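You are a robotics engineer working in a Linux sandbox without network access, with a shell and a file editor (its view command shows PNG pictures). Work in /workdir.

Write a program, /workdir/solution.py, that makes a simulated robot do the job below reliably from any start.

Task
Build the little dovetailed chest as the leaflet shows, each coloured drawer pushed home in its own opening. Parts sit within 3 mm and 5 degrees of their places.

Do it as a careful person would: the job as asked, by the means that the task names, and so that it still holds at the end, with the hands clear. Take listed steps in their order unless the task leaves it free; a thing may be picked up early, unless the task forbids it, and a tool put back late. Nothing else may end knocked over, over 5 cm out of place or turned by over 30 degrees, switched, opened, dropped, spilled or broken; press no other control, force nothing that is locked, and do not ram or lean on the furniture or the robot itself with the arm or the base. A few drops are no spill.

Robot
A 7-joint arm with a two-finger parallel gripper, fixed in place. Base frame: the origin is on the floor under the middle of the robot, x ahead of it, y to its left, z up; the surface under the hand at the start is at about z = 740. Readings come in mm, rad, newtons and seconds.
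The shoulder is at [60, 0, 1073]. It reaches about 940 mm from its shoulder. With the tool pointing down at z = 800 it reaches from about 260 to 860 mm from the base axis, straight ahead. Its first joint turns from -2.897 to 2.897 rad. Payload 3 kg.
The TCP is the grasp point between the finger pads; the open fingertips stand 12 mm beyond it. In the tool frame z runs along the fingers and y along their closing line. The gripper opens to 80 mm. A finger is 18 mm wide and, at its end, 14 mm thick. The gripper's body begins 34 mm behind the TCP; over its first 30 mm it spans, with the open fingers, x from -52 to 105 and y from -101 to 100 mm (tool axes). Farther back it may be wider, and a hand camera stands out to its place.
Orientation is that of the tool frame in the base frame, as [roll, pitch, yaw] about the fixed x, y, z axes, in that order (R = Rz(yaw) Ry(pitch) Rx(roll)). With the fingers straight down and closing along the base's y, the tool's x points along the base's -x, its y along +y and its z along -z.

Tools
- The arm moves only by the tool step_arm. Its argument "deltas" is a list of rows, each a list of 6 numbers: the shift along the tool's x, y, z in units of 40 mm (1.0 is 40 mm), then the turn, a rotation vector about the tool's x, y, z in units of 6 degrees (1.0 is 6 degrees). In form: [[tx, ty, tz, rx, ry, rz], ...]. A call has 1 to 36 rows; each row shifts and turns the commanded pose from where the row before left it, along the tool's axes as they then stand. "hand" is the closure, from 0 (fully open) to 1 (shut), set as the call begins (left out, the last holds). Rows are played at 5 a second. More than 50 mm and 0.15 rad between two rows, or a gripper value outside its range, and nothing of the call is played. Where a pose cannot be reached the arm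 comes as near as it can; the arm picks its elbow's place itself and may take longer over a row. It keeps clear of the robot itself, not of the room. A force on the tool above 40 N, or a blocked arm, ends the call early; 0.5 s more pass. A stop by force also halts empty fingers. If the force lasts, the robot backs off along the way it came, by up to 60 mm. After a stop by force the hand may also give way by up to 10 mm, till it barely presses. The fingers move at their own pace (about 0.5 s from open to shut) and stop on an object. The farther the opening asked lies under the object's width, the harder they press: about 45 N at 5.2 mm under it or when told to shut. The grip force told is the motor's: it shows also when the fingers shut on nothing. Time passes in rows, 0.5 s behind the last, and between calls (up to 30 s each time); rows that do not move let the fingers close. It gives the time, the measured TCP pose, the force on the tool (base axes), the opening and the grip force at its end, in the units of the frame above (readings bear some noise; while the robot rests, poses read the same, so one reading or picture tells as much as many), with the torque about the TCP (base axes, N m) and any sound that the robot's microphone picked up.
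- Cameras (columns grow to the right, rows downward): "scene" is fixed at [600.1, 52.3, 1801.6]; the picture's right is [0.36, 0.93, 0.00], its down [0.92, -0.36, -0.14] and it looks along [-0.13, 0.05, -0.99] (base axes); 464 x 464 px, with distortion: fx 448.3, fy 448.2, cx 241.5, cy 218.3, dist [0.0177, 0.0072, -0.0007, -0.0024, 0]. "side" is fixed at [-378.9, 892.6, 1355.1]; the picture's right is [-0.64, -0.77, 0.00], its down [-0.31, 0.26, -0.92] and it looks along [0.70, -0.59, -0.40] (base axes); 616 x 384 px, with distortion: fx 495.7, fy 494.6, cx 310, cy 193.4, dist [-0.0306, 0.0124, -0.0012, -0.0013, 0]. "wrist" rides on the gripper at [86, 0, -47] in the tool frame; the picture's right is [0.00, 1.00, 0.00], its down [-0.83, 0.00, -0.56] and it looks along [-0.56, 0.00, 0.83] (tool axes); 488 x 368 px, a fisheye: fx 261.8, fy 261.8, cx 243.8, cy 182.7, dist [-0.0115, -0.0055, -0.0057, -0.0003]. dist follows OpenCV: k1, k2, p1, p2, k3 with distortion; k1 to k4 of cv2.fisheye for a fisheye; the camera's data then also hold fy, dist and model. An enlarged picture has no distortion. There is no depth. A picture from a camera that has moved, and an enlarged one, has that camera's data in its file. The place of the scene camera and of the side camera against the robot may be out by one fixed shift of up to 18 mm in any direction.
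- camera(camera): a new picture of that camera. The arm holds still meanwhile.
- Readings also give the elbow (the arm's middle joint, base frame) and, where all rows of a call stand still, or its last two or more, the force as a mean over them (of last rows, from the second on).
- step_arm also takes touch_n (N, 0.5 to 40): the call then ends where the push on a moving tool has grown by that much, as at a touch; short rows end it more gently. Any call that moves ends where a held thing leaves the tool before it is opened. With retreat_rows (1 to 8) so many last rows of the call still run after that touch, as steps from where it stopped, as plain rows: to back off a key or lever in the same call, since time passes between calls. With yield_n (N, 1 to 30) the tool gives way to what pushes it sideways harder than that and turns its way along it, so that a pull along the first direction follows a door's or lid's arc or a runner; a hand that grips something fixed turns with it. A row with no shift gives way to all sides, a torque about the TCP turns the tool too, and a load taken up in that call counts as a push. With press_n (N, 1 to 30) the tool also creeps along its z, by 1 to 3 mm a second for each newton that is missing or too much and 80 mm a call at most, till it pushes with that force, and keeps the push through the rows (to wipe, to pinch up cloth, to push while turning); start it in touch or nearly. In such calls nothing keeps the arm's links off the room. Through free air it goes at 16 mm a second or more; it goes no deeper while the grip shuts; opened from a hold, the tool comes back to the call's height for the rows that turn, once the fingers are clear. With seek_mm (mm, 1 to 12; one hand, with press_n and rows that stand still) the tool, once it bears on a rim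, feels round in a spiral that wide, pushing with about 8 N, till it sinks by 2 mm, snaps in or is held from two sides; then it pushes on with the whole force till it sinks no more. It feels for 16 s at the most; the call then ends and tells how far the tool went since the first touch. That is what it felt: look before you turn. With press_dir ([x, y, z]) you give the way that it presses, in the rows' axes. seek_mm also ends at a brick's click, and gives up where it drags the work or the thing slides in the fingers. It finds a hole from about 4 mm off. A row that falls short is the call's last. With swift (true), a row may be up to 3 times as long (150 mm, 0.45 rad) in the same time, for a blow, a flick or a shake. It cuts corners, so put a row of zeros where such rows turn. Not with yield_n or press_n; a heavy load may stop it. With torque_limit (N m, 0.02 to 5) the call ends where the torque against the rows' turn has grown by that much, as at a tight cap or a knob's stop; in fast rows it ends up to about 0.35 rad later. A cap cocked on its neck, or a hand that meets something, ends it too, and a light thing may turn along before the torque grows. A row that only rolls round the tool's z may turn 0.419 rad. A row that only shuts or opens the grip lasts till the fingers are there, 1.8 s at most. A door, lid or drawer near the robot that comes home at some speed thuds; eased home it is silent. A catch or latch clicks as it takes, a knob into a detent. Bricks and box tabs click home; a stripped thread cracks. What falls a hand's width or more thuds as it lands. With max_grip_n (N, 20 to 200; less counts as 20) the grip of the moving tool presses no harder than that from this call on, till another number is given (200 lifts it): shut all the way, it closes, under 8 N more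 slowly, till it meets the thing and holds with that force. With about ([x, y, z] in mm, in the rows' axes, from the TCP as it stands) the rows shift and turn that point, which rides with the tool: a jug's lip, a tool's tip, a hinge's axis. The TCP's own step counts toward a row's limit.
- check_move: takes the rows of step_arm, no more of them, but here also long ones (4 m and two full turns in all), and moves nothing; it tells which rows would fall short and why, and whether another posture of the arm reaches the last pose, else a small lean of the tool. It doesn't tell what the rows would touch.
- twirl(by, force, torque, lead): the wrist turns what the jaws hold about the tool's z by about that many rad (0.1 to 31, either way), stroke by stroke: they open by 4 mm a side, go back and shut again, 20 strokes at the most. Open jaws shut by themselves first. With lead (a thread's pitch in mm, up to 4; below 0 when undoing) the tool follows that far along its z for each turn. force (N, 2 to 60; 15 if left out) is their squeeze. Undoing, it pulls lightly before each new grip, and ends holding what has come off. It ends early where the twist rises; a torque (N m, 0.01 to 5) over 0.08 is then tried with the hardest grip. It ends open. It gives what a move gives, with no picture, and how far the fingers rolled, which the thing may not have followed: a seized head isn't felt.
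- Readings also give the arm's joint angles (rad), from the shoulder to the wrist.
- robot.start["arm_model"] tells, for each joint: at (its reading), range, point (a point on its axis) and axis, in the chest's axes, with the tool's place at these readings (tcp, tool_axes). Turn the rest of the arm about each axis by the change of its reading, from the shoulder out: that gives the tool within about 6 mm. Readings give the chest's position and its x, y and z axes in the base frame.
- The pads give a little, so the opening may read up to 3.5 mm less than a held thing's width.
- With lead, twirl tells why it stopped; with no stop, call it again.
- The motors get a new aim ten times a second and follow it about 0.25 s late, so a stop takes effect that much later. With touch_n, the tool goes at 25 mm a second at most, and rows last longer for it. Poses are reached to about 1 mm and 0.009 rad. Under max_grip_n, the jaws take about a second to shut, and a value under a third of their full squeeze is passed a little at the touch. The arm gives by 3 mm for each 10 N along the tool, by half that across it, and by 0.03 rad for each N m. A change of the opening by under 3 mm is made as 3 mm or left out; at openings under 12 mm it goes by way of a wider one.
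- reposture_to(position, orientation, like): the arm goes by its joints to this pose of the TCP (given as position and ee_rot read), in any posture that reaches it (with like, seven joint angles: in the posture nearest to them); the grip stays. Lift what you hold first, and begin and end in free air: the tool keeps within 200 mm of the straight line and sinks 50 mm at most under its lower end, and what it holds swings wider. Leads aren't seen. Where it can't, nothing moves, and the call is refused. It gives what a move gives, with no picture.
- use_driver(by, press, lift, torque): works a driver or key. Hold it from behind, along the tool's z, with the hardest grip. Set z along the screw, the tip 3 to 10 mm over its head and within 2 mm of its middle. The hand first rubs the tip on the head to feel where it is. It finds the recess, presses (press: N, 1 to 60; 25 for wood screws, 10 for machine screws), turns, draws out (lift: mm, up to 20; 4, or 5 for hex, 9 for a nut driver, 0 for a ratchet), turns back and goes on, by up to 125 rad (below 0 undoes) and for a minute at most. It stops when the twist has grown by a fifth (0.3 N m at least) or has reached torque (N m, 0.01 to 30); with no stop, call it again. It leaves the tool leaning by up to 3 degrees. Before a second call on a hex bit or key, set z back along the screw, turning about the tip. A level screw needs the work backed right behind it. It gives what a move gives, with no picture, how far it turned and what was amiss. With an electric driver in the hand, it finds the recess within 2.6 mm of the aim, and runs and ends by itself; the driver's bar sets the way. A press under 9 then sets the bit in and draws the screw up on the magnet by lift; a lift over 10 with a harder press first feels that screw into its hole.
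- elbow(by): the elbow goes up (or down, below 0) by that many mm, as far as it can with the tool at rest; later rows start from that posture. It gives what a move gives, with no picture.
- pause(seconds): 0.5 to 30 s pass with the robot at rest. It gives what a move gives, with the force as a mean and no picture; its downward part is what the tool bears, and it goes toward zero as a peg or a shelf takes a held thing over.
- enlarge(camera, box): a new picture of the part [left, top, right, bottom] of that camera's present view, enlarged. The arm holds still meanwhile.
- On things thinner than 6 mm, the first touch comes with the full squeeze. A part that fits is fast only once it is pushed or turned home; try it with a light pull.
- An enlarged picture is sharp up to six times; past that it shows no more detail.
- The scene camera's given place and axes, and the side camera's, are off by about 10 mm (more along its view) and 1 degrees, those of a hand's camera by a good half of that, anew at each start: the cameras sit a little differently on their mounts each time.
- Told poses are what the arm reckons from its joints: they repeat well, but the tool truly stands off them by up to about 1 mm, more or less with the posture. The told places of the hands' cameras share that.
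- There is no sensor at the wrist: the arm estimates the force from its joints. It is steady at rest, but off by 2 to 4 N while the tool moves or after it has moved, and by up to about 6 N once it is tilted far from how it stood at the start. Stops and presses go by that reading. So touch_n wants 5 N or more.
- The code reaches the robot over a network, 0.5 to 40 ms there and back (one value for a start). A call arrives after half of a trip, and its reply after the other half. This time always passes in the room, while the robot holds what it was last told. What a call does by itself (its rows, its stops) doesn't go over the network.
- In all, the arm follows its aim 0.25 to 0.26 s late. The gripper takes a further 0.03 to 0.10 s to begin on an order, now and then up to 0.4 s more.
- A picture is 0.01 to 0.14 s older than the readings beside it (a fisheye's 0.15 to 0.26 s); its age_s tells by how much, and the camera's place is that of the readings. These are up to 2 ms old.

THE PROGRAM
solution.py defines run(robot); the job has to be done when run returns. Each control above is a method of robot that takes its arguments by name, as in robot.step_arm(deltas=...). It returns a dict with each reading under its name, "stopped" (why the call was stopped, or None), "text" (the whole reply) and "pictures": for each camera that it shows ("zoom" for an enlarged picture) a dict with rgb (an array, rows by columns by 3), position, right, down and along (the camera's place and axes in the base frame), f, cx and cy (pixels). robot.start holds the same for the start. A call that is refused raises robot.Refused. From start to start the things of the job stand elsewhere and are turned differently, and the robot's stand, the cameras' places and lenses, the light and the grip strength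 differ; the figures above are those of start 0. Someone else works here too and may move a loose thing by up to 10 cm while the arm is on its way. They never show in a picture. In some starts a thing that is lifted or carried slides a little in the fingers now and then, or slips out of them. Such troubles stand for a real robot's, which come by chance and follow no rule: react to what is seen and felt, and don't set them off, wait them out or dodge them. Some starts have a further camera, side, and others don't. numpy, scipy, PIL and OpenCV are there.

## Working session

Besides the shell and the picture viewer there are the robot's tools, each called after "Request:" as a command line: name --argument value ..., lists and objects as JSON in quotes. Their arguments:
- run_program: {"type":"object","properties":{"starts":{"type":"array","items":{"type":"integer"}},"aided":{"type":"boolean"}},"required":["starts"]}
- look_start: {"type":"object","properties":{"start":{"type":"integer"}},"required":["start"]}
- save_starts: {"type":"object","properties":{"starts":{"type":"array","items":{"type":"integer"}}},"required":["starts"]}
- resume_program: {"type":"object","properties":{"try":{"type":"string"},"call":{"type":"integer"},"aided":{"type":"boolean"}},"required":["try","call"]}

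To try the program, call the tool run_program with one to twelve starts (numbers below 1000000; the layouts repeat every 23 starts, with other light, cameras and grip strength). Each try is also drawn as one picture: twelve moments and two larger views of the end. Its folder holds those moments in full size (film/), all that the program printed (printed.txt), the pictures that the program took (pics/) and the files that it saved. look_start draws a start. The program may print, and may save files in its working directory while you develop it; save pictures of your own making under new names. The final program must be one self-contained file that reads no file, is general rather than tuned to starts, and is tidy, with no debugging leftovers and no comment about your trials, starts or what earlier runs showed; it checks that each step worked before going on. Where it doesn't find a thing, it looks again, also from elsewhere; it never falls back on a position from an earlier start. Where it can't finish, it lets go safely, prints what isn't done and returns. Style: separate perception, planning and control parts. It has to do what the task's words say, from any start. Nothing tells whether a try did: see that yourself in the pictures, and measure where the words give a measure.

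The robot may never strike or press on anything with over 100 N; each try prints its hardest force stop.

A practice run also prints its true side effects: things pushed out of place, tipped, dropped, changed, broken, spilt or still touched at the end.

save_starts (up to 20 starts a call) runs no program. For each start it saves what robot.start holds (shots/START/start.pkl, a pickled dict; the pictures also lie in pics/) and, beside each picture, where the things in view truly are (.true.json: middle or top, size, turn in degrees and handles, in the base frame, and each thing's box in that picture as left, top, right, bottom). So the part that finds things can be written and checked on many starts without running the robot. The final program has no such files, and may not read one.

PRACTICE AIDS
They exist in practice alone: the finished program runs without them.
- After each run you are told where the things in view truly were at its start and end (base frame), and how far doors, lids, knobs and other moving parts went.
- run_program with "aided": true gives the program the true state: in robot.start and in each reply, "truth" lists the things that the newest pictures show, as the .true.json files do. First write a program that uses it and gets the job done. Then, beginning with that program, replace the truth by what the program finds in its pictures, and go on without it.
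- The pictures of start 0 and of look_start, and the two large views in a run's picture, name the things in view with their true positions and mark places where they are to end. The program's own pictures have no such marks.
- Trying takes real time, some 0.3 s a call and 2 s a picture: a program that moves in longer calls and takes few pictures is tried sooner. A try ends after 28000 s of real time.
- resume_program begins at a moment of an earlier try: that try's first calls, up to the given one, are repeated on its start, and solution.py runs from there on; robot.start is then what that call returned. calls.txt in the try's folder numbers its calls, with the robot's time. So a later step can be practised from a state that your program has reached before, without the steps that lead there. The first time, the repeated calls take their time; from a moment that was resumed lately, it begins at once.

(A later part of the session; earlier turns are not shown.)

```bash
cd /workdir && cat src/c_views.py src/d_search.py
```

```text
# ======================================================================================
# Perception: pictures, and the fit of models to their edges
# ======================================================================================

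class Node:
    """A pose that pictures may correct, held to `prior` within `spread` (mm, degrees)."""

    def __init__(self, local, spread=(1e3,) * 6, parent=None):
        self.parent = parent
        self.expect(local, spread)

    def expect(self, local, spread):
        self.local = self.prior = local
        self.spread = np.r_[spread[:3], np.radians(spread[3:])]

    @property
    def pose(self):
        return self.local if self.parent is None else self.parent.pose @ self.local


class Body(Node):
    """A thing on the bench, a part of the chest (a child of the base) or a held part."""

    def __init__(self, name, shape, pose):
        super().__init__(pose)
        self.name, self.shape, self.held = name, shape, False


class View:
    """An enlarged (so undistorted) picture of the hand's camera."""

    TOOL_SPREAD = (0.3, 0.3, 0.3, 0.06, 0.06, 0.06)

    def __init__(self, picture, tool, gap, mount):
        self.tool, self.mount = Node(tool, self.TOOL_SPREAD), mount
        self.fingers = Volume([*finger_solids(gap, 0.5), block(-22, 22, -103, 103, -115, -33)])
        self.focal, self.centre = picture["f"], np.array([picture["cx"], picture["cy"]])
        self.image = cv2.GaussianBlur(picture["rgb"].astype(np.float32), (0, 0), 0.7)
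        self.size = np.array(self.image.shape[1::-1])

    @property
    def camera(self):
        return self.tool.local @ self.mount.local

    def pose_of(self, body):
        return self.tool.local @ body.local if body.held else body.pose

    def pixels(self, points):
        """Pixels of points given in the camera's frame."""
        return points[..., :2] / np.maximum(points[..., 2:], 1.0) * self.focal + self.centre

    def shows(self, points, others=()):
        """Which points (in the base frame) lie in the picture with nothing before them."""
        eye = self.camera[:3, 3]
        pixels = self.pixels(moved(inv(self.camera), points))
        shown = ((pixels > 3) & (pixels < self.size - 4)).all(1)
        covers = [(self.fingers, self.tool.local, -1.0)]
        covers += [(other.shape, self.pose_of(other), 0.0) for other in others]
        for volume, pose, shrink in covers:
            back = inv(pose)
            shown[shown] = ~volume.hides(moved(back, points[shown]), moved(back, eye), shrink)
        return shown

    def lines(self, shape, pose, chosen):
        """Edge points in the camera's frame, their pixels and their directions in the picture."""
        relative = inv(self.camera) @ pose
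        points = moved(relative, shape.edge_marks[chosen])
        pixels = self.pixels(points)
        ahead = self.pixels(points + 0.1 * shape.edge_directions[chosen] @ relative[:3, :3].T)
        return points, pixels, unit(ahead - pixels)

    def open_edges(self, shape, pose):
        """The edge points that the shape itself does not hide, nor show end on."""
        eye = moved(inv(pose), self.camera[:3, 3])
        slant = abs((unit(shape.edge_points - eye) * shape.edge_directions).sum(1))
        return np.flatnonzero((slant < 0.96) & ~shape.hides(shape.edge_points, eye, 0.1))

    def nearest_edges(self, pixels, along, span, pitch):
        """Distance along the normal to the likeliest edge, its strength, and the normal."""
        normals = along[:, ::-1] * [-1, 1]
        steps = np.arange(-span - 1, span + 1.01, 0.5)
        across = pixels[:, None] + normals[:, None] * steps[:, None]
        profile = 0
        for part in (-0.4, -0.2, 0, 0.2, 0.4):
            at = (across + (part * pitch[:, None] * along)[:, None]).astype(np.float32)
            profile += cv2.remap(self.image, at, None, cv2.INTER_CUBIC,
                                 borderMode=cv2.BORDER_REPLICATE) / 5
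        slope = np.linalg.norm(profile[:, 2:] - profile[:, :-2], axis=2)
        contrast = slope / (profile[:, 1:-1].mean(2) + 60)
        before, middle, after = slope[:, :-2], slope[:, 1:-1], slope[:, 2:]
        steps, contrast = steps[2:-2], contrast[:, 1:-1]
        merit = np.minimum(contrast, 0.1) * np.exp(-(steps / span) ** 2)
        merit *= (middle >= before) & (middle > after)
        best = np.arange(len(pixels)), merit.argmax(1)
        bend = np.minimum(before[best] - 2 * middle[best] + after[best], -1e-6)
        offsets = steps[best[1]] + np.clip(0.25 * (before[best] - after[best]) / bend, -0.5, 0.5)
        strength = np.clip((contrast[best] - 0.012) / 0.05, 0, 1) * (merit[best] > 0)
        return offsets, strength, normals


def fit_edges(views, bodies, others=(), spans=(6, 4, 3, 2, 2), also=()):
    """Move the bodies (and the nodes `also`) till their edges lie on those in the views.

    `spans` are the distances in pixels within which edges are looked for, round by round.
    """
    nodes = [*bodies, *also, *(view.tool for view in views)]
    column = {id(node): 6 * k for k, node in enumerate(nodes)}
    shown = {}
    for turn, span in enumerate(spans):
        stiffness = np.concatenate([node.spread for node in nodes]) ** -2.0
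        normal = np.diag(stiffness)
        pull = -stiffness * np.concatenate([twist(inv(n.prior) @ n.local) for n in nodes])
        for view, body in itertools.product(views, bodies):
            pose, key = view.pose_of(body), (id(view), id(body))
            if turn % 3 == 0:
                chosen = view.open_edges(body.shape, pose)
                rest = [other for other in (*bodies, *others) if other is not body]
                shown[key] = chosen[view.shows(moved(pose, body.shape.edge_points[chosen]), rest)]
            if len(shown[key]) < 5:
                continue
            points, pixels, along = view.lines(body.shape, pose, shown[key])
            scale = view.focal / points[:, 2]
            offsets, strength, normals = view.nearest_edges(pixels, along, span,
                                                            np.clip(1.5 * scale, 3, 12))
            noise = np.hypot(0.25 * span, 0.1 * scale)
            weight = strength * body.shape.edge_weight[shown[key]] / (6 * noise ** 2)
            weight /= (1 + (offsets / (1.5 * noise)) ** 2) ** 2
            slope = np.c_[normals, -(normals * points[:, :2]).sum(1) / points[:, 2]] * scale[:, None]
            chain = [(body, pose, 1), (view.mount, view.camera, -1)]
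            if not body.held:
                chain.append((view.tool, view.tool.local, -1))
            if body.parent is not None:
                chain.append((body.parent, body.parent.pose, 1))
            jacobian = np.zeros((len(points), len(pull)))
            for node, node_pose, sign in chain:
                if id(node) in column:
                    into = inv(node_pose) @ view.camera
                    push, at = slope @ into[:3, :3].T, column[id(node)]
                    jacobian[:, at:at + 6] = sign * np.c_[push, np.cross(moved(into, points), push)]
            normal += jacobian.T @ (jacobian * weight[:, None])
            pull += jacobian.T @ (offsets * weight)
        damping = np.tile([0.02] * 3 + [50.0] * 3, len(nodes))
        for node, step in zip(nodes, np.linalg.solve(normal + np.diag(damping), pull).reshape(-1, 6)):
            node.local = node.local @ untwist(step)


# ======================================================================================
# Perception: searching pictures for a shape
# ======================================================================================

# Warmth, redness (both against the bench's wood) and log brightness: means, then spreads.
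COLOURS = {
    "bench": ((0.0, 0.0, 5.05), (0.05, 0.018, 0.35)),
    LIGHT: ((-0.11, 0.04, 5.1), (0.09, 0.035, 0.4)),
    "shade": ((0.0, 0.07, 4.6), (0.08, 0.025, 0.3)),
    DARK: ((0.03, 0.15, 4.4), (0.11, 0.04, 0.45)),
    GREY: ((-0.53, 0.0, 4.9), (0.08, 0.03, 0.35)),
    PAPER: ((-0.40, 0.02, 5.4), (0.12, 0.03, 0.15)),
    "red": ((0.35, 0.63, 4.6), (0.25, 0.18, 0.5)),
    "yellow": ((0.40, -0.30, 4.9), (0.35, 0.10, 0.5)),
    "blue": ((-0.88, 0.04, 4.7), (0.17, 0.06, 0.5)),
    "green": ((-0.37, -0.44, 4.7), (0.15, 0.12, 0.5)),
}


def tones(image):
    red, green, blue = np.moveaxis(np.log(image + 8), -1, 0)
    return np.stack([red - blue, red - green - 0.74 * (green - blue), (red + green + blue) / 3], -1)


def bench_tint(views):
    """Warmth and redness of the bench, the warmest large area in the views."""
    found = np.vstack([tones(view.image[::4, ::4]).reshape(-1, 3)[:, :2] for view in views])
    yellowness = found[:, 0] - found[:, 1]
    tint = np.median(found[yellowness > np.percentile(yellowness, 70)], 0)
    for _ in range(5):
        tint = np.median(found[np.linalg.norm((found - tint) * [1, 2], axis=1) < 0.08], 0)
    return np.r_[tint, 0].astype(np.float32)


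@lru_cache(maxsize=4000)
def outlook(shape, eye, most):
    """What of the shape is seen from `eye`: its edges, the air past their ends, and its faces."""
    eye = np.array(eye)
    slant = abs((unit(shape.edge_points - eye) * shape.edge_directions).sum(1))
    edges = np.flatnonzero((slant < 0.95) & (shape.edge_weight > 0.3)
                           & ~shape.hides(shape.edge_points, eye, 0.1))
    onward = np.vstack([shape.edge_directions[edges], -shape.edge_directions[edges]])
    past = np.tile(shape.edge_points[edges], (2, 1)) + 18 * onward
    free = np.flatnonzero((shape.distance(past) > 8) & ~shape.hides(past, eye))
    edges, free = spaced(edges, most), spaced(free, most // 4)
    facing = (unit(eye - shape.face_points) * shape.face_normals).sum(1) > 0.2
    facing &= ~shape.hides(shape.face_points, eye, 0.1)
    faces = {m: shape.face_points[spaced(np.flatnonzero(facing & (shape.face_material == m)), most // 4)]
             for m in set(shape.face_material[facing]) - {ROUND}}
    return [(shape.edge_marks[edges], shape.edge_directions[edges]), (past[free], onward[free])], faces


class Clues:
    """Maps of a view's edges and colours, from fine to coarse."""

    def __init__(self, view, tint):
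        self.view = view
        across, down = (cv2.Sobel(view.image, -1, *d, scale=1 / 8) for d in ((1, 0), (0, 1)))
        # Doubling the gradient's angle makes both polarities of an edge count alike.
        field = np.dstack([(across ** 2 - down ** 2).sum(2), 2 * (across * down).sum(2)])
        contrast = np.sqrt(np.linalg.norm(field, axis=2)) / (view.image.mean(2) + 60)
        self.field = unit(field) * np.clip((contrast - 0.012) / 0.035, 0, 1)[..., None]
        seen = tones(view.image) - tint
        odds = {name: (1 + (((seen - mean) / spread) ** 2).sum(2) / 10) ** -6.5 / np.prod(spread) ** 0.5
                for name, (mean, spread) in COLOURS.items()}
        total = sum(odds.values()) + 0.1
        self.colours = {name: (chance / total).astype(np.float32) for name, chance in odds.items()}
        self.colours[LIGHT] += self.colours["shade"]
        self.colours[DARK] += 0.4 * self.colours["shade"]
        self.cover(())

    def cover(self, bodies):
        """Leave out what the fingers and these bodies fill."""
        view = self.view
        self.open = np.ones(view.image.shape[:2], np.float32)
        volumes = [(view.fingers, view.tool.local)] + [(b.shape, view.pose_of(b)) for b in bodies]
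        for volume, pose in volumes:
            for solid in volume.solids:
                points = moved(inv(view.camera) @ pose, solid.wire(20))
                pixels = view.pixels(points[points[:, 2] > 10]).astype(np.int32)
                if len(pixels):
                    cv2.fillConvexPoly(self.open, cv2.convexHull(pixels), 0)
        self.open = cv2.erode(self.open, np.ones((3, 3), np.uint8))
        self.levels = {}

    def level(self, key, level):
        if (key, level) not in self.levels:
            if level:
                maps = cv2.pyrDown(self.level(key, level - 1))
                if key == "edges":
                    maps[..., :2] /= np.maximum(np.linalg.norm(maps[..., :2], axis=2), 0.6)[..., None]
            else:
                maps = self.field if key == "edges" else self.colours[key]
                maps = np.dstack([maps, np.ones_like(self.open)]) * self.open[..., None]
            self.levels[key, level] = maps.astype(np.float32)
        return self.levels[key, level]

    def sample(self, key, level, u, v):
        return cv2.remap(self.level(key, level), u / 2 ** level, v / 2 ** level, cv2.INTER_LINEAR)

    def tally(self, body, poses, tolerance, most):
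        """For each pose: matched and seen shares of the edges, of the air past them, of each material."""
        view = self.view
        relative = (inv(view.camera) @ poses)[:, :3].astype(np.float32)
        lens = np.array([[view.focal, 0, view.centre[0]], [0, view.focal, view.centre[1]], [0, 0, 1]])
        matrices = lens.astype(np.float32) @ relative
        materials = sorted(set(body.shape.face_material) - {ROUND})
        sums = np.zeros((len(poses), 2 + len(materials), 2))
        depth = np.maximum(relative[:, 2, 3], 1)
        outside = abs(view.pixels(relative[:, :, 3]) - view.size / 2) - view.size / 2
        near = np.flatnonzero(outside.max(1) < 0.7 * body.shape.radius * view.focal / depth)
        if not len(near):
            return sums
        distance = np.median(np.maximum(depth[near], 60))
        level = int(np.clip(np.round(np.log2(tolerance * view.focal / distance / 1.4)), 0, 5))
        cell = 0.25 * 1.3 ** np.round(np.log(distance) / np.log(1.3))
        eyes = -np.einsum("nij,ni->nj", relative[near, :, :3], relative[near, :, 3])
        cells = np.round(eyes / cell).astype(int)
        codes = cells @ [1, 1000, 1000000]
        for code in np.unique(codes):
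            group = near[codes == code]
            eye = tuple(cells[np.argmax(codes == code)] * cell)
            lines, faces = outlook(body.shape, eye, most)
            for row, (points, directions) in enumerate(lines):
                if len(points):
                    u, v = self._project(matrices[group], points)
                    du, dv = np.subtract(self._project(matrices[group], points + directions), (u, v))
                    found = self.sample("edges", level, u, v)
                    match = found[..., 0] * (dv * dv - du * du) - 2 * found[..., 1] * du * dv
                    match /= du * du + dv * dv + 1e-6
                    sums[group, row] = np.c_[match.mean(1), found[..., 2].mean(1)]
            for material, points in faces.items():
                key = body.name if material == PAINT else material
                found = self.sample(key, level, *self._project(matrices[group], points))
                sums[group, 2 + materials.index(material)] = found.mean(1)
        return sums

    @staticmethod
    def _project(matrices, points):
        homogeneous = np.c_[points, np.ones(len(points))].astype(np.float32).T
        u, v, w = (matrices[:, row] @ homogeneous for row in range(3))
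        w = np.maximum(w, 1)
        return u / w, v / w


def likeness(body, poses, clues, tolerance, most=160):
    """How well the body would match the pictures at each pose, from 0 to about 1."""
    sums = 0
    for clue in clues:
        placed = clue.view.tool.local @ poses if body.held else poses
        sums = sums + np.concatenate([clue.tally(body, placed[k:k + 100000], tolerance, most)
                                      for k in range(0, len(poses), 100000)])
    shares = np.maximum(sums[..., 0], 0) / (sums[..., 1] + 0.15)
    edges = np.maximum(shares[:, 0] - 0.6 * shares[:, 1], 0)
    return edges * (shares[:, 2:] + 0.1).prod(1) ** (0.7 / (shares.shape[1] - 2))


def jittered(poses, spread, count, random):
    """`count` poses round each given one (itself the first), spread in the parent's axes."""
    noise = random.normal(size=(len(poses), count, 6)) * np.r_[spread[:3], np.radians(spread[3:])]
    noise[:, 0] = 0
    turns = Rotation.from_rotvec(noise[..., 3:].reshape(-1, 3)).as_matrix()
    result = np.repeat(poses, count, axis=0)
    result[:, :3, :3] = turns @ result[:, :3, :3]
    result[:, :3, 3] += noise[..., :3].reshape(-1, 3)
    return result


def distinct(poses, scores, shape, count, apart):
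    """The best poses, no two of them nearer than `apart` at every corner."""
    order = np.argsort(-scores)[:40 * count]
    probes = np.c_[np.diag(shape.high), np.ones(3)].T
    marks = (poses[order] @ probes)[:, :3]
    alive, chosen = np.ones(len(order), bool), []
    while alive.any() and len(chosen) < count:
        best = np.argmax(alive)
        chosen.append(order[best])
        for symmetry in shape.symmetries:
            twin = (poses[order[best]] @ symmetry @ probes)[:3]
            alive &= np.linalg.norm(marks - twin, axis=1).max(1) > apart
    return poses[chosen], scores[chosen]


def climb(body, seeds, clues, tolerance, freedom, rounds=5):
    """Improve the seeds by ever smaller random steps; gives the best few and their likeness."""
    random = np.random.default_rng(0)
    reach = np.r_[1, 1, 1, [np.degrees(1 / body.shape.radius)] * 3] * freedom
    for _ in range(rounds):
        count = int(np.clip(2400 // len(seeds), 40, 400))
        poses = jittered(seeds, 0.6 * tolerance * reach, count, random).reshape(-1, count, 4, 4)
        scores = likeness(body, poses.reshape(-1, 4, 4), clues, tolerance).reshape(-1, count)
        poses = poses[np.arange(len(poses)), scores.argmax(1)]
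        seeds, scores = distinct(poses, scores.max(1), body.shape, max(4, len(seeds) // 2), tolerance)
        tolerance *= 0.72
    return seeds, scores


def sweep(body, clues, centre, reach, stances):
    """Search the bench within `reach` of `centre` for the body in one of these stances."""
    shape = body.shape
    step = max(6.0, shape.radius / 14)
    axis = np.arange(-reach, reach + 1, step)
    spots = np.stack(np.meshgrid(axis, axis), -1).reshape(-1, 2)
    spots = spots[np.linalg.norm(spots, axis=1) <= reach] + centre[:2]
    key = body.name if body.name in DRAWERS else min(set(shape.face_material), key=lambda m: m != DARK)
    poses = []
    for stance in stances:
        height = TABLE + BOARD_THICKNESS * (body.name in PARTS) * 0.7 - moved(stance, shape.corners)[:, 2].min()
        places = np.c_[spots, np.full(len(spots), height)]
        places = places[colour_near(clues, key, places, 0.8 * shape.radius)]
        halved = any(np.allclose(rz(180) @ stance, stance @ s, atol=1e-6) for s in shape.symmetries)
        for yaw in np.arange(0, 180 if halved else 360, np.degrees(1.5 * step / shape.radius)):
            turned = np.repeat([rz(yaw) @ stance], len(places), axis=0).astype(np.float32)
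            turned[:, :3, 3] = places
            poses.append(turned)
    poses = np.concatenate(poses)
    if not len(poses):
        return poses, np.zeros(0)
    seeds, _ = distinct(poses, likeness(body, poses, clues, step, 56), shape, 60, 2 * step)
    tilt = 1.5 if shape in (DRAWER, SHELF) else 0.4 * (body.name in PARTS)
    return climb(body, seeds.astype(float), clues, step, np.array([1, 1, 0.5 * (tilt > 0), tilt, tilt, 1]))


def colour_near(clues, key, places, radius):
    """Which places have a patch of this colour within `radius`, in some view."""
    near = np.zeros(len(places), bool)
    for clue in clues:
        points = moved(inv(clue.view.camera), places)
        width = int(np.clip(radius * clue.view.focal / np.median(points[:, 2]) / 2, 1, 100))
        patches = cv2.dilate(clue.level(key, 1)[..., 0], np.ones((2 * width + 1,) * 2, np.uint8))
        u, v = np.round(clue.view.pixels(points) / 2).astype(int).T
        inside = (u >= 0) & (v >= 0) & (u < patches.shape[1]) & (v < patches.shape[0])
        near[inside] |= patches[v[inside], u[inside]] > 0.45
    return near
```

```bash
cd /workdir && cat src/e_eye.py src/g_kinematics.py src/k_control.py
```

```text
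# ======================================================================================
# Perception: the hand's camera, and what is known of the bench
# ======================================================================================

ON_BENCH = (30, 30, 1.0, 0.3, 0.3, 20)
LOOSE = (10, 10, 6, 12, 12, 12)
SEATED = (0.4, 0.3, 0.15, 0.4, 0.4, 0.4)
UNSURE = (3, 3, 3, 3, 3, 3)
RIGID = (0.02,) * 6


class World:
    """The latest known pose of everything on the bench."""

    def __init__(self):
        self.bodies, self.racks = {}, []

    def __getitem__(self, name):
        return self.bodies[name]

    @property
    def chest(self):
        """The base and all that sits in it."""
        base = self["base"]
        return [base] + [body for body in self.bodies.values() if body.parent is base]

    def others(self, *bodies):
        """All that stands on the bench besides these bodies."""
        return [b for b in (*self.bodies.values(), *self.racks) if b not in bodies and not b.held]

    def set_loose(self, body, pose):
        body.parent, body.held = None, False
        body.expect(pose, LOOSE if body.name in PARTS and body.name != "base" else ON_BENCH)

    def set_held(self, body, in_tool):
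        body.parent, body.held = Node(np.eye(4), (1.0, 0.3, 1.0, 0.4, 1.0, 0.4)), True
        body.expect(in_tool, RIGID)

    def set_seated(self, body):
        body.parent, body.held = self["base"], False
        body.expect(PARTS[body.name][1], SEATED)

    def add_rack(self, body):
        """Note the low rails that hold a thin part upright on its board."""
        width = np.where(body.shape.high[:2] < 7, body.shape.high[:2] + 6, body.shape.high[:2])
        rails = Volume([block(-width[0], width[0], -width[1], width[1], 0, BOARD_THICKNESS)])
        pose = levelled(body.pose)
        pose = shift(*pose[:2, 3], TABLE + BOARD_THICKNESS) @ rz(heading(pose[:, 0]))
        self.racks.append(Body(body.name + " rack", rails, pose))


class Eye:
    """Takes enlarged pictures with the hand's camera."""

    def __init__(self, robot, arm):
        self.robot, self.arm, self.tint = robot, arm, None
        lens = robot.start["pictures"]["wrist"]
        self.focal, self.centre = lens["f"], np.array([lens["cx"], lens["cy"]])
        self.size = np.array(lens["rgb"].shape[1::-1])
        camera = frame(lens["position"])
        axes = np.array([lens["right"], lens["down"], lens["along"]]).T
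        camera[:3, :3] = Rotation.from_matrix(axes).as_matrix()
        self.mount = Node(inv(arm.pose) @ camera, (5, 5, 5, 0.7, 0.7, 0.7))

    def look(self, points, margin=8.0):
        """A view that holds these points, with `margin` mm round them."""
        seen = moved(inv(self.arm.pose @ self.mount.local), points)
        depth = np.maximum(seen[:, 2:], 30)
        low = np.clip((seen[:, :2] - margin) / depth, -1.1, 1.0).min(0)
        high = np.clip((seen[:, :2] + margin) / depth, -1.0, 1.1).max(0)
        return self.window((low + high) / 2, max((high - low).max() / 2, 0.16))

    def window(self, middle, half):
        """A view of a square of directions, given as tangents from the camera's axis."""
        corners = middle + half * np.array([[-1, -1], [1, -1], [-1, 1], [1, 1]])
        radii = np.linalg.norm(corners, axis=1, keepdims=True) + 1e-9
        u, v = (self.centre + self.focal * corners * np.arctan(radii) / radii).T
        box = np.array([[max(u[0], u[2]), max(v[0], v[1])], [min(u[1], u[3]), min(v[2], v[3])]])
        box = np.clip(box, [[0, 0], [60, 60]], [self.size - 60, self.size])
        self.arm.steady()
        reply = self.robot.enlarge(camera="wrist", box=[int(round(x)) for x in box.ravel()])
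        return View(reply["pictures"]["zoom"], self.arm.pose, round(self.arm.gap), self.mount)

    def clues(self, views, covered=()):
        clues = [Clues(view, self.tint) for view in views]
        for clue in clues:
            clue.cover(covered)
        return clues


def support(body, views, others=()):
    """The share of the body's visible edges that the views show, and their amount."""
    matched = total = 0.0
    for view in views:
        pose, shape = view.pose_of(body), body.shape
        chosen = view.open_edges(shape, pose)
        chosen = chosen[view.shows(moved(pose, shape.edge_points[chosen]), others)]
        if len(chosen):
            points, pixels, along = view.lines(shape, pose, chosen)
            scale = view.focal / points[:, 2]
            offsets, strength, _ = view.nearest_edges(pixels, along, 3, np.clip(1.5 * scale, 3, 12))
            close = np.exp(-(offsets / np.hypot(1.0, 0.25 * scale)) ** 2)
            matched += (shape.edge_weight[chosen] * np.sqrt(strength) * close).sum()
            total += shape.edge_weight[chosen].sum()
    return matched / (total + 10), total


def settle_on(body, pose, views, others, world):
    """Fit a loose body from `pose` and from its lookalikes; keeps the best and gives its support."""
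    results = []
    for turn in body.shape.lookalikes:
        world.set_loose(body, results[0][1] @ turn if results else pose)
        for view in views:
            view.tool.local = view.tool.prior
        fit_edges(views, [body], others, (4, 3, 2, 2) if results else (8, 6, 4, 3, 2, 2))
        results.append((support(body, views, others)[0], body.local))
    merit, pose = max(results, key=lambda result: result[0])
    world.set_loose(body, pose)
    fit_edges(views, [body], others, (2, 2))
    return merit, sorted(result[0] for result in results)


def nearer_than(body, view, others):
    """The other parts that may stand between the camera and the body."""
    eye = view.camera[:3, 3]
    limit = np.linalg.norm(view.pose_of(body)[:3, 3] - eye)
    return [other for other in others if other.name in PARTS and other.name != "base"
            and np.linalg.norm(view.pose_of(other)[:3, 3] - eye) < limit]


def close_in(body, view, eye, others, tolerance):
    """The pose near the expected one at which the body best matches a view, and its likeness."""
    clues = eye.clues([view], nearer_than(body, view, others))
    freedom = np.array([1, 1, 0.3, 0.1, 0.1, 1] if body.name == "base" else [1, 1, 0.7, 1, 1, 1])
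    seeds = jittered(body.pose[None], tolerance * np.r_[1, 1, 1, 1, 1, 1] * freedom, 12,
                     np.random.default_rng(1))
    poses, scores = climb(body, seeds, clues, tolerance, freedom, 6)
    return poses[0], scores[0]


def calibrate(eye, world, views):
    """Find how the camera sits on the hand from views of the base from several sides."""
    base = world["base"]
    guess, found = base.pose, []
    for view in views:
        world.set_loose(base, guess)
        base.expect(close_in(base, view, eye, (), 9)[0], LOOSE)
        fit_edges([view], [base], (), (8, 6, 4, 3, 2, 2))
        if support(base, [view])[0] > 0.4:
            found.append((view, base.pose))
    if len(found) < 3:
        world.set_loose(base, guess)
        return False
    world.set_loose(base, on_bench(BASE, guess))
    for view, pose in found:
        view.tool.local = base.pose @ inv(pose) @ view.tool.local
    views = [view for view, _ in found]
    fit_edges(views, [base], (), (3,) * 6, [eye.mount])
    settle_on(base, on_bench(BASE, base.pose), views, (), world)
    fit_edges(views, [base], (), (3, 2, 2, 2), [eye.mount])
    return support(base, views)[0] > 0.5


def on_bench(shape, pose):
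    """The pose levelled and set down on the bench's top."""
    pose = levelled(pose)
    return shift(0, 0, TABLE - moved(pose, shape.corners)[:, 2].min()) @ pose


# ======================================================================================
# Planning: the arm's reach
# ======================================================================================

def tool_down(yaw=0.0, lean=0.0):
    """Tool orientation with the camera looking along `yaw`, the fingers leaning that way."""
    return rz(yaw) @ ry(-lean) @ ry(180)


class Kinematics:
    """The arm's joints, from the model that the robot gives at the start."""

    def __init__(self, start):
        model, origin = start["arm_model"], np.array(start["chest position"], float)
        self.home = np.array(model["at"], float)
        self.low, self.high = np.array(model["range"], float).T
        self.points = np.array(model["point"], float) + origin
        self.axes = unit(np.array(model["axis"], float))
        self.home_tool = frame(np.array(model["tcp"], float) + origin)
        self.home_tool[:3, :3] = Rotation.from_matrix(np.array(model["tool_axes"]).T).as_matrix()
        self.shoulder = self.points[0]

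    def chain(self, joints):
        """Tool pose, and each joint's place and axis."""
        pose, points, axes = np.eye(4), [], []
        for point, axis, angle in zip(self.points, self.axes, joints - self.home):
            points.append(pose[:3, :3] @ point + pose[:3, 3])
            axes.append(pose[:3, :3] @ axis)
            turn = frame(rotvec=axis * angle)
            turn[:3, 3] = point - turn[:3, :3] @ point
            pose = pose @ turn
        return pose @ self.home_tool, np.array(points), np.array(axes)

    def bearing(self, position):
        return heading(position[:2] - self.shoulder[:2])

    def follow(self, joints, goal, steps=40):
        """Joints near the given ones that put the tool at `goal`, or None."""
        joints = np.array(joints, float)
        for _ in range(steps):
            tool, points, axes = self.chain(joints)
            turn = cv2.Rodrigues(goal[:3, :3] @ tool[:3, :3].T)[0].ravel()
            error = np.r_[(goal[:3, 3] - tool[:3, 3]) / 300, turn]
            size = np.linalg.norm(error)
            if size < 1.5e-3:
                return joints
            jacobian = np.c_[np.cross(axes, tool[:3, 3] - points) / 300, axes].T
            damped = jacobian @ jacobian.T + 2e-4 * np.eye(6)
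            joints = joints + jacobian.T @ np.linalg.solve(damped, error * min(1, 0.3 / size))
        return None

    def posture(self, goal):
        """Joints for `goal` with the elbow up, or None where they come near their limits."""
        bearing = self.bearing(goal[:3, 3])
        seed = np.array([np.radians(bearing), 0.2, 0.0, 2.3, 0.0, 0.64, 0.0])
        along = goal[:3, 2]
        lean = np.cross(along, -UP)
        upright = frame(rotvec=unit(lean) * np.arccos(np.clip(-along[2], -1, 1))) @ goal
        yaw = wrapped(heading(-upright[:3, 0]) - bearing - 45) + 45
        seed[6] = -np.radians(yaw)
        joints = self.follow(seed, goal)
        return joints if joints is not None and self.margin(joints) > 0 else None

    def margin(self, joints):
        """How far (rad) the joints are from the limits that are kept."""
        spare = np.array([0.15, 0.15, 0.15, 0.45, 0.15, 0.1, 0.12])
        return min((joints - self.low - spare).min(), (self.high - 0.08 - joints).min())


# ======================================================================================
# Control
# ======================================================================================

class Trouble(Exception):
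    """A step did not go as planned."""


class Arm:
    """Moves the tool through poses given in the base frame, and works the fingers."""

    def __init__(self, robot):
        self.robot, self.at_rest = robot, True
        self._note(robot.start)

    def _note(self, reply):
        self.pose = frame(reply["position"])
        self.pose[:3, :3] = Rotation.from_euler("xyz", reply["ee_rot"]).as_matrix()
        self.joints = np.array(reply["joint angles"], float)
        self.force = np.array(reply["contact_force"], float)
        self.gap, self.stopped = reply["finger_gap"], reply["stopped"]

    def glide(self, poses, step=48.0, rest=0, **options):
        """Go through the poses in rows of `step` mm at most; False if the robot stopped early."""
        rows, at = [], self.pose
        for goal in poses:
            distance, angle = gap_between(at, goal)
            count, start = int(np.ceil(max(distance / step, angle / 8.4) - 0.01)), at
            for k in range(count):
                following = blend(start, goal, (k + 1) / count)
                six = twist(inv(at) @ following)
                rows.append([*(six[:3] / 40).tolist(), *(np.degrees(six[3:]) / 6).tolist()])
                at = following
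        rows += [[0.0] * 6] * (rest if rows else max(rest, 1))
        for first in range(0, len(rows), 36):
            self._note(self.robot.step_arm(deltas=rows[first:first + 36], **options))
            if self.stopped:
                break
        self.at_rest = rest >= 2 and not self.stopped
        return not self.stopped

    def reach(self, poses, **options):
        """As `glide`, but it is trouble if the tool does not arrive."""
        self.glide(poses, **options)
        distance, angle = gap_between(self.pose, poses[-1])
        if self.stopped or distance > 4 or angle > 2.5:
            raise Trouble(self.stopped or "the arm fell short")

    def steady(self):
        if not self.at_rest:
            self.glide([], rest=2)

    def repose(self, goal, joints):
        self._note(self.robot.reposture_to(
            position=goal[:3, 3].tolist(), like=joints.tolist(),
            orientation=Rotation.from_matrix(goal[:3, :3]).as_euler("xyz").tolist()))
        self.at_rest = False

    def fingers(self, gap):
        self.glide([], hand=float(np.clip(1 - gap / 80, 0, 1)))

    def line_up(self, goal, way, tip, tolerance=0.15, tries=6):
        """Come to `goal` along `way` till the point `tip` (tool frame) is in line; gives the miss.

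        The joints ignore very small steps, so each correction is made in a short run-up.
        """
        for _ in range(tries):
            error = moved(self.pose, tip) - moved(goal, tip)
            miss = np.linalg.norm(error - np.outer(error @ way, way), axis=1).max()
            if miss < tolerance and abs(error @ way).max() < 1.0:
                break
            self.glide([frame(-4 * way) @ goal, frame(-2 * way) @ goal, goal], 6.0)
        return miss
```

```bash
cd /workdir && cat src/h_planning.py dev/lib.py dev/x_collect.py dev/t4.py tr.py mont.py
```

```text
# ======================================================================================
# Planning: room, grasps and ways
# ======================================================================================

FAR = 40.0


def distance_between(first, first_pose, second, second_pose):
    """The gap between two volumes (never too large, FAR at the most)."""
    least = FAR
    if np.linalg.norm(first_pose[:3, 3] - second_pose[:3, 3]) < first.radius + second.radius + FAR:
        relative = inv(second_pose) @ first_pose
        for one, other, pose in ((first, second, relative), (second, first, inv(relative))):
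            points = moved(pose, one.wire)
            points = points[((points > other.low - least) & (points < other.high + least)).all(1)]
            if len(points):
                least = min(least, other.distance(points).min())
    return least


def room_for(volume, pose, obstacles):
    """The gap between a volume and the nearest obstacle."""
    return min([FAR] + [distance_between(volume, pose, body.shape, body.pose) for body in obstacles])


def lowest(volume, pose):
    return moved(pose, volume.corners)[:, 2].min()


def hand_room(tool, gap, obstacles):
    hand = hand_volume(round(gap))
    return min(room_for(hand, tool, obstacles), lowest(hand, tool) - TABLE)


@dataclass(frozen=True, eq=False)
class Grasp:
    tool: np.ndarray      # in the part's frame
    width: float
    cost: float

    @property
    def opening(self):
        return min(self.width + 14, 80)


def _grasps(shape, width, closing, points, leans, cost=0.0):
    """Grasps from above at these points, closing along x or y, for all the shape's symmetries."""
    grasps = []
    for point, lean, flip in itertools.product(points, leans, (0, 180)):
        tool = shift(*point[:3]) @ tool_down(90 if closing == "x" else 0, lean) @ rz(flip)
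        grasp = Grasp(tool, width, cost + point[3] + abs(lean) / 10)
        if distance_between(hand_volume(grasp.opening), tool, shape, np.eye(4)) > 1.8:
            grasps.append(grasp)
    return grasps


@lru_cache(maxsize=None)
def grasps_of(shape):
    """All ways to hold the shape, the best first."""
    fan = (0, 10, -10, 20, -20, 30, -30)
    if shape is SIDE:
        points = [(0, 0, 26, 0), (0, 0, 32, 1.5), *((0, y, 28, 2) for y in (-20, 20)),
                  *((0, y, 28, 3) for y in (-35, 35))]
        grasps = _grasps(shape, 12, "x", points, fan)
        grasps += [Grasp(rx(180) @ g.tool @ rz(180), g.width, g.cost) for g in grasps]
    elif shape is BACK:
        grasps = _grasps(shape, 6, "y", [(0, 0, 26, 0), (-25, 0, 26, 2), (25, 0, 26, 2)], fan)
    elif shape is DIVIDER:
        points = [(0, -33, 12, 0), (0, -37, 12, 1), (0, -41, 11, 2.5)]
        grasps = _grasps(shape, 6, "x", points, (35, 42, 50, 58))
    elif shape is SHELF:
        grasps = _grasps(shape, 6, "x", [(0, 0, 8, 0), (0, -20, 8, 2)], fan[:5])
    elif shape is TOP:
        grasps = _grasps(shape, 14, "y", [(0, 0, 9.5, 0), (0, 0, 12, 0.5)], fan[:5])
    else:
        grasps = _grasps(shape, 56, "x", [(0, -23, 3, 0)], (0, 8, 15, 22))
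        grasps = [Grasp(g.tool, g.width, abs(tilt_of(g.tool) - 13) / 10) for g in grasps
                  if g.tool[1, 0] < 0]
    grasps = [Grasp(s @ g.tool, g.width, g.cost) for g in grasps for s in shape.symmetries]
    return sorted(grasps, key=lambda grasp: grasp.cost)


@dataclass(frozen=True)
class Joint:
    """How a part goes into the chest: along `way` (in the base's frame) by `depth`."""
    way: tuple
    depth: float

    def out(self, distance):
        """The shift that takes a seated part this far back out."""
        return frame(-distance * np.array(self.way, float))


DOWN, INWARD = (0, 0, -1), (0, 1, 0)
JOINTS = {SIDE: Joint(DOWN, 11.7), BACK: Joint(DOWN, 80), DIVIDER: Joint(DOWN, 4.6),
          SHELF: Joint(INWARD, 81.8), TOP: Joint(DOWN, 11.7), DRAWER: Joint(INWARD, 82)}
STANDOFF = 25.0
BACKOFF = 45.0


def backed(tool, distance=BACKOFF):
    return tool @ shift(0, 0, -distance)


def lifted(tool, height):
    return shift(0, 0, height) @ tool


class Planner:
    """Chooses grasps, places to look from, and ways through the air."""

    def __init__(self, kinematics, world):
        self.arm, self.world = kinematics, world

    def reaches(self, poses):
        """Whether the arm can go through these poses in one posture."""
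        joints = self.arm.posture(poses[0])
        for pose in poses[1:]:
            if joints is None or self.arm.margin(joints) <= 0:
                return False
            joints = self.arm.follow(joints, pose)
        return joints is not None and self.arm.margin(joints) > 0

    def is_free(self, poses, gap, obstacles, margin):
        return all(hand_room(pose, gap, obstacles) > margin for pose in poses)

    def can_pick(self, body, grasp):
        tool = body.pose @ grasp.tool
        if tool[2, 2] > -0.45:
            return False
        poses = [tool, backed(tool, 20), backed(tool), lifted(tool, 30)]
        obstacles = [o for o in self.world.others(body) if o.name != body.name + " rack"]
        return self.is_free(poses, grasp.opening, obstacles, 2.5) and self.reaches(poses)

    def stop_short(self, name, grasp, chest):
        """How far from home the part has to be let go, to keep the hand off the chest."""
        shape, seat = PARTS[name]
        if shape is not DRAWER:
            return 0.0
        for short in np.arange(20, 66, 2.0):
            tool = chest[0].pose @ JOINTS[shape].out(short) @ seat @ grasp.tool
            if hand_room(tool, grasp.opening, chest) > 3.5:
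                return short
        return None

    def can_insert(self, name, grasp, chest, obstacles):
        shape, seat = PARTS[name]
        joint, base = JOINTS[shape], chest[0].pose
        if (base @ seat @ grasp.tool)[2, 2] > -0.45:
            return False
        if joint.way == INWARD and (seat @ grasp.tool)[1, 0] > 0:
            return False
        short = self.stop_short(name, grasp, chest)
        if short is None:
            return False
        parts = [base @ joint.out(d) @ seat for d in np.linspace(joint.depth + STANDOFF, short, 4)]
        poses = [part @ grasp.tool for part in parts]
        poses.append(backed(poses[-1]))
        return (self.is_free(poses, grasp.opening, chest, 2.0)
                and self.is_free(poses, grasp.opening, obstacles, 6.0)
                and all(room_for(shape, part, obstacles) > 4 for part in parts) and self.reaches(poses))

    def grasp_for(self, body, joints):
        """The best grasp that serves both to pick the body up and to put it in its place."""
        chest = self.world.chest
        obstacles = self.world.others(body, *chest)
        found = []
        for grasp in grasps_of(body.shape):
            if found and grasp.cost > found[0][1].cost + 0.3:
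                break
            if self.can_pick(body, grasp) and self.can_insert(body.name, grasp, chest, obstacles):
                place = chest[0].pose @ PARTS[body.name][1] @ grasp.tool
                rolls = [joints[6], *(self.arm.posture(p)[6] for p in (body.pose @ grasp.tool, place))]
                found.append((abs(np.diff(rolls)).sum(), grasp))
        return min(found, key=lambda entry: entry[0])[1] if found else None

    def push_for(self, name, chest, obstacles, short=66.0):
        """The tool pose, in the base's frame, with the shut fingers on a closed drawer's knob."""
        knob = moved(PARTS[name][1], (0, -48, 2))
        for lean in (20, 15, 25, 32):
            tool = frame(knob) @ tool_down(90, lean) @ shift(9, 0, -12)
            poses = [chest[0].pose @ shift(0, -d, 0) @ tool for d in (0, short / 2, short + 12)]
            poses.append(lifted(poses[-1], 30))
            if (self.is_free(poses, 0, [part for part in chest if part.name != name], 2.5)
                    and self.is_free(poses, 0, obstacles, 6) and self.reaches(poses)):
                return tool
        return None

    def viewpoint(self, target, yaws, distance, mount, gap=80.0, leans=(0, 15, -15, 30)):
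        """A free tool pose from which the camera looks at `target` along one of the yaws."""
        obstacles = self.world.others()
        for farther, yaw, lean in itertools.product((0, 50), yaws, leans):
            tool = tool_down(yaw, lean)
            camera = tool @ mount
            tool[:3, 3] = target - (distance + farther) * camera[:3, 2] - camera[:3, 3]
            if hand_room(tool, gap, obstacles) > 25 and self.arm.posture(tool) is not None:
                return tool
        return None

    def route(self, start, joints, goal, gap, load=None):
        """Tool poses that lead from `start` to `goal` without touching anything, or None."""
        obstacles = self.world.others()

        def room(tool):
            carried = FAR if load is None else room_for(load.shape, tool @ load.pose, obstacles)
            return min(hand_room(tool, gap, obstacles), carried)

        def hang(tool):
            bottom = lowest(hand_volume(round(gap)), tool)
            return tool[2, 3] - min(bottom, lowest(load.shape, tool @ load.pose) if load else bottom)

        distance, angle = gap_between(start, goal)
        ceiling = max(moved(o.pose, o.shape.corners)[:, 2].max() for o in obstacles
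                      if o.name != "leaflet") + 25 if len(obstacles) > 3 else TABLE + 150
        floors = [ceiling, ceiling + 50, ceiling + 110, ceiling + 170]
        if distance < 130 and angle < 70:
            floors.insert(0, 0)
        ends = np.array([start[:3, 3], goal[:3, 3]])
        slack = np.array([room(start), room(goal)]) - 2.0
        for floor in floors:
            height = floor + max(hang(start), hang(goal))
            up, first = self._raised(start, height, lambda pose: self.arm.follow(joints, pose))
            over, last = self._raised(goal, height, self.arm.posture)
            if first is None or last is None:
                continue
            count = 1 + int(max(abs(last - first).max() / 0.14, gap_between(up, over)[0] / 42))
            swing = [self.arm.chain(first + (last - first) * k / count)[0] for k in range(1, count)]
            way = [up, *swing, over, goal]
            checks = [blend(a, b, part) for a, b in zip([start] + way, way) for part in (0.5, 1.0)]
            needs = [min(20, (slack + 0.2 * np.linalg.norm(ends - pose[:3, 3], axis=1)).min())
                     for pose in checks]
            if all(room(pose) > need for pose, need in zip(checks, needs)):
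                return way
        return None

    @staticmethod
    def _raised(pose, height, solve):
        """The pose lifted towards `height` as far as the arm reaches, with its joints."""
        for part in (1.0, 0.6, 0.3, 0.0):
            higher = lifted(pose, part * max(0.0, height - pose[2, 3]))
            joints = solve(higher)
            if joints is not None:
                break
        return higher, joints
import glob,sys,pickle,json,time
sys.path.insert(0,'/workdir')
for _f in sorted(glob.glob('/workdir/src/[a-s]_*.py')):
    exec(compile(open(_f).read(),_f,'exec'))
from tr import truth
from mont import mont
np.set_printoptions(precision=2,suppress=True,linewidth=170)
def start_of(s): return pickle.load(open(f'/workdir/shots/{s}/start.pkl','rb'))
NAMES={'chest base':'base','chest back panel':'back','chest divider':'divider','chest shelf':'shelf','chest top':'top','red brad drawer':'red','yellow brad drawer':'yellow','blue brad drawer':'blue','green brad drawer':'green','chest leaflet':'leaflet'}
def true_bodies(things):
    out={}
    for t in things:
        n=NAMES.get(t['name'],t['name']);P=shift(*t['centre'])@rz(t['yaw'])
        if n=='chest side':
            n='left side' if t['tilt']>90 else 'right side'
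            if t['tilt']>90: P=P@rx(180)
        if n=='carcase board': P[2,3]=745.5
        out[n]=Body(n,PARTS[n][0] if n in PARTS else FIXTURES[n],P);out[n].tilt=t['tilt']%180
    return out
def told_mount(pic,tool):
    C=frame(pic['position']);C[:3,:3]=Rotation.from_matrix(np.array([pic['right'],pic['down'],pic['along']]).T).as_matrix()
    return inv(tool)@C
def survey_of(s):
    st,L=pickle.load(open(glob.glob(f'/workdir/runs/01[23]_start{s}/survey.pkl')[0],'rb'))
    m=Node(told_mount(L[0][1],L[0][0]),(5,5,5,.7,.7,.7))
    return st,[View(z,P,80,m) for P,z in L],m
SURVEYS=list(range(18))+[19,21]
def overlay(view,bodies,others=(),k=2):
    im=cv2.resize(np.clip(view.image,0,255).astype(np.uint8)[...,::-1],None,fx=k,fy=k,interpolation=cv2.INTER_CUBIC)
    for b in bodies:
        P=view.pose_of(b);c=view.open_edges(b.shape,P);c=c[view.shows(moved(P,b.shape.edge_points[c]),[o for o in (*bodies,*others) if o is not b])]
        if not len(c): continue
        pts,px,al=view.lines(b.shape,P,c);o,s,n=view.nearest_edges(px,al,2,np.full(len(c),4.))
        for u,oo,ss in zip(px,o,s): cv2.circle(im,tuple(((u*k+(k-1)/2)*16).astype(int)),10,(0,255,0) if ss>.3 and abs(oo)<1 else (255,0,255),-1,cv2.LINE_AA,4)
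    return im


def run(robot):
    K = Kinematics(robot.start)
    state = {}
    def note(r):
        P = frame(r["position"]); P[:3, :3] = Rotation.from_euler("xyz", r["ee_rot"]).as_matrix()
        state["P"], state["q"] = P, np.array(r["joint angles"])
    note(robot.start)
    def glide(way):
        rows, at = [], state["P"]
        for goal in way:
            d, a = gap_between(at, goal)
            n = int(np.ceil(max(d / 48, a / 8.3, 1))); s = at
            for k in range(1, n + 1):
                nx = blend(s, goal, k / n); six = twist(inv(at) @ nx); at = nx
                rows.append([*(six[:3] / 40), *(np.degrees(six[3:]) / 6)])
        rows += [[0.0] * 6] * 2
        while rows:
            r = robot.step_arm(deltas=rows[:36]); rows = rows[36:]; note(r)
        0 and print("reached", np.round(gap_between(state["P"], way[-1]), 2), r["t"], r["stopped"], state["q"])
    def travel(goal):
        q0, q1 = state["q"], K.posture(goal)
        pass
        d, a = gap_between(state["P"], goal)
        n = int(max(abs(q1 - q0).max() / 0.13, d / 42, 1)) + 1
        glide([K.chain(q0 + (q1 - q0) * k / n)[0] for k in range(1, n)] + [goal])
    c = robot.start["pictures"]["scene"]
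    hit = np.array(c["position"]) + np.array(c["along"]) * (740 - c["position"][2]) / c["along"][2]
    b0 = K.bearing(hit) - 5
    order = (-30, 0, 30) if K.bearing(state["P"][:3, 3]) < b0 else (30, 0, -30)
    glide([shift(0, 0, max(0, 1100 - state["P"][2, 3])) @ state["P"]])
    tools = []
    for db in order:
        goal = shift(*K.shoulder[:2], 0) @ rz(b0 + db) @ shift(550, 0, 1145) @ tool_down(0, -15)
        travel(goal)
        z = robot.enlarge(camera="wrist", box=[100, 0, 388, 270])["pictures"]["zoom"]
        tools.append((state["P"], z))
        if db == 0:
            robot.enlarge(camera="wrist", box=[134, 170, 354, 360])
    import pickle
    pickle.dump((robot.start, tools), open("survey.pkl", "wb"))
exec(open('/workdir/dev/lib.py').read())
D=pickle.load(open('/workdir/dev/fitted.pkl','rb'))
for s in map(int,sys.argv[1:]):
    V,B=D[s];t=time.time();tint=bench_tint(V);C=[Clues(v,tint) for v in V];found=[];line=''
    centre=B['base'].pose[:3,3]
    for name in ('leaflet','base','top','red','yellow','blue','green','right side','left side','shelf','back','divider','carcase board','drawer board'):
        t=time.time();b=Body(name,PARTS[name][0] if name in PARTS else FIXTURES[name],np.eye(4))
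        P,sc=sweep(b,C,centre,600,[np.eye(4)])
        b.local=P[0];found.append(b)
        for c in C:c.cover(found)
        cand=[B[n] for n in B if n==name or ('side' in n and 'side' in name)]
        if cand:
            T=min(cand,key=lambda c:np.linalg.norm(c.pose[:3,3]-P[0][:3,3]))
            e=min((gap_between(T.pose@y,P[0]) for y in b.shape.symmetries+b.shape.lookalikes),key=lambda e:e[1])
        else: e=(-1,-1)
        far=[x for p,x in zip(P,sc) if np.linalg.norm(p[:3,3]-P[0][:3,3])>20]
        line+='' if not(e[0]>8 or e[1]>10 or name in('back','shelf','divider')) else '%s %.2f/%.1f %.0f %.0fd%s|'%(name[:3],sc[0],max(far+[0]),*e,' ***' if e[0]>8 or e[1]>10 else '')
    print(s,line,flush=True)
    mont([overlay(v,found) for v in V],'/workdir/v/a.png',3,.66)
import json,glob,sys,pickle
def truth(s):
    T={}
    for f in sorted(glob.glob(f'shots/{s}/pics/*.true.json')):
        for t in json.load(open(f))['things']:
            T[(t['name'],tuple(t['centre']))]=t
    return list(T.values())
if __name__=='__main__':
  for s in sys.argv[1:]:
    d=pickle.load(open(f'shots/{s}/start.pkl','rb'))
    print('---',s,d['position'],list(d['pictures']),d['chest position'], d['pictures']['scene']['position'],d['pictures']['scene']['rgb'].shape,d['pictures']['scene']['f'],d['pictures']['wrist']['rgb'].shape,d['pictures']['wrist']['f'])
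    for t in sorted(truth(s),key=lambda t:t['name']):
        print('  %-20s'%t['name'],[int(x) for x in t['centre']],[int(x) for x in t['size']],t['yaw'],t['tilt'],t['foot_top_z'],{k:v for k,v in t.items() if k not in('name','centre','size','yaw','tilt','foot_top_z','box')} or '')
import sys,cv2,numpy as np
def mont(files,out,cols=2,scale=1.0):
    ims=[cv2.imread(f) if isinstance(f,str) else f for f in files]
    ims=[cv2.resize(i,None,fx=scale,fy=scale,interpolation=cv2.INTER_CUBIC if scale>1 else cv2.INTER_AREA) for i in ims]
    h=max(i.shape[0] for i in ims);w=max(i.shape[1] for i in ims)
    rows=(len(ims)+cols-1)//cols
    M=np.zeros((rows*h,cols*w,3),np.uint8)
    for k,i in enumerate(ims):
        M[(k//cols)*h:(k//cols)*h+i.shape[0],(k%cols)*w:(k%cols)*w+i.shape[1]]=i
    cv2.imwrite(out,M)
if __name__=='__main__':
    mont(sys.argv[4:],sys.argv[1],int(sys.argv[2]),float(sys.argv[3]))
```

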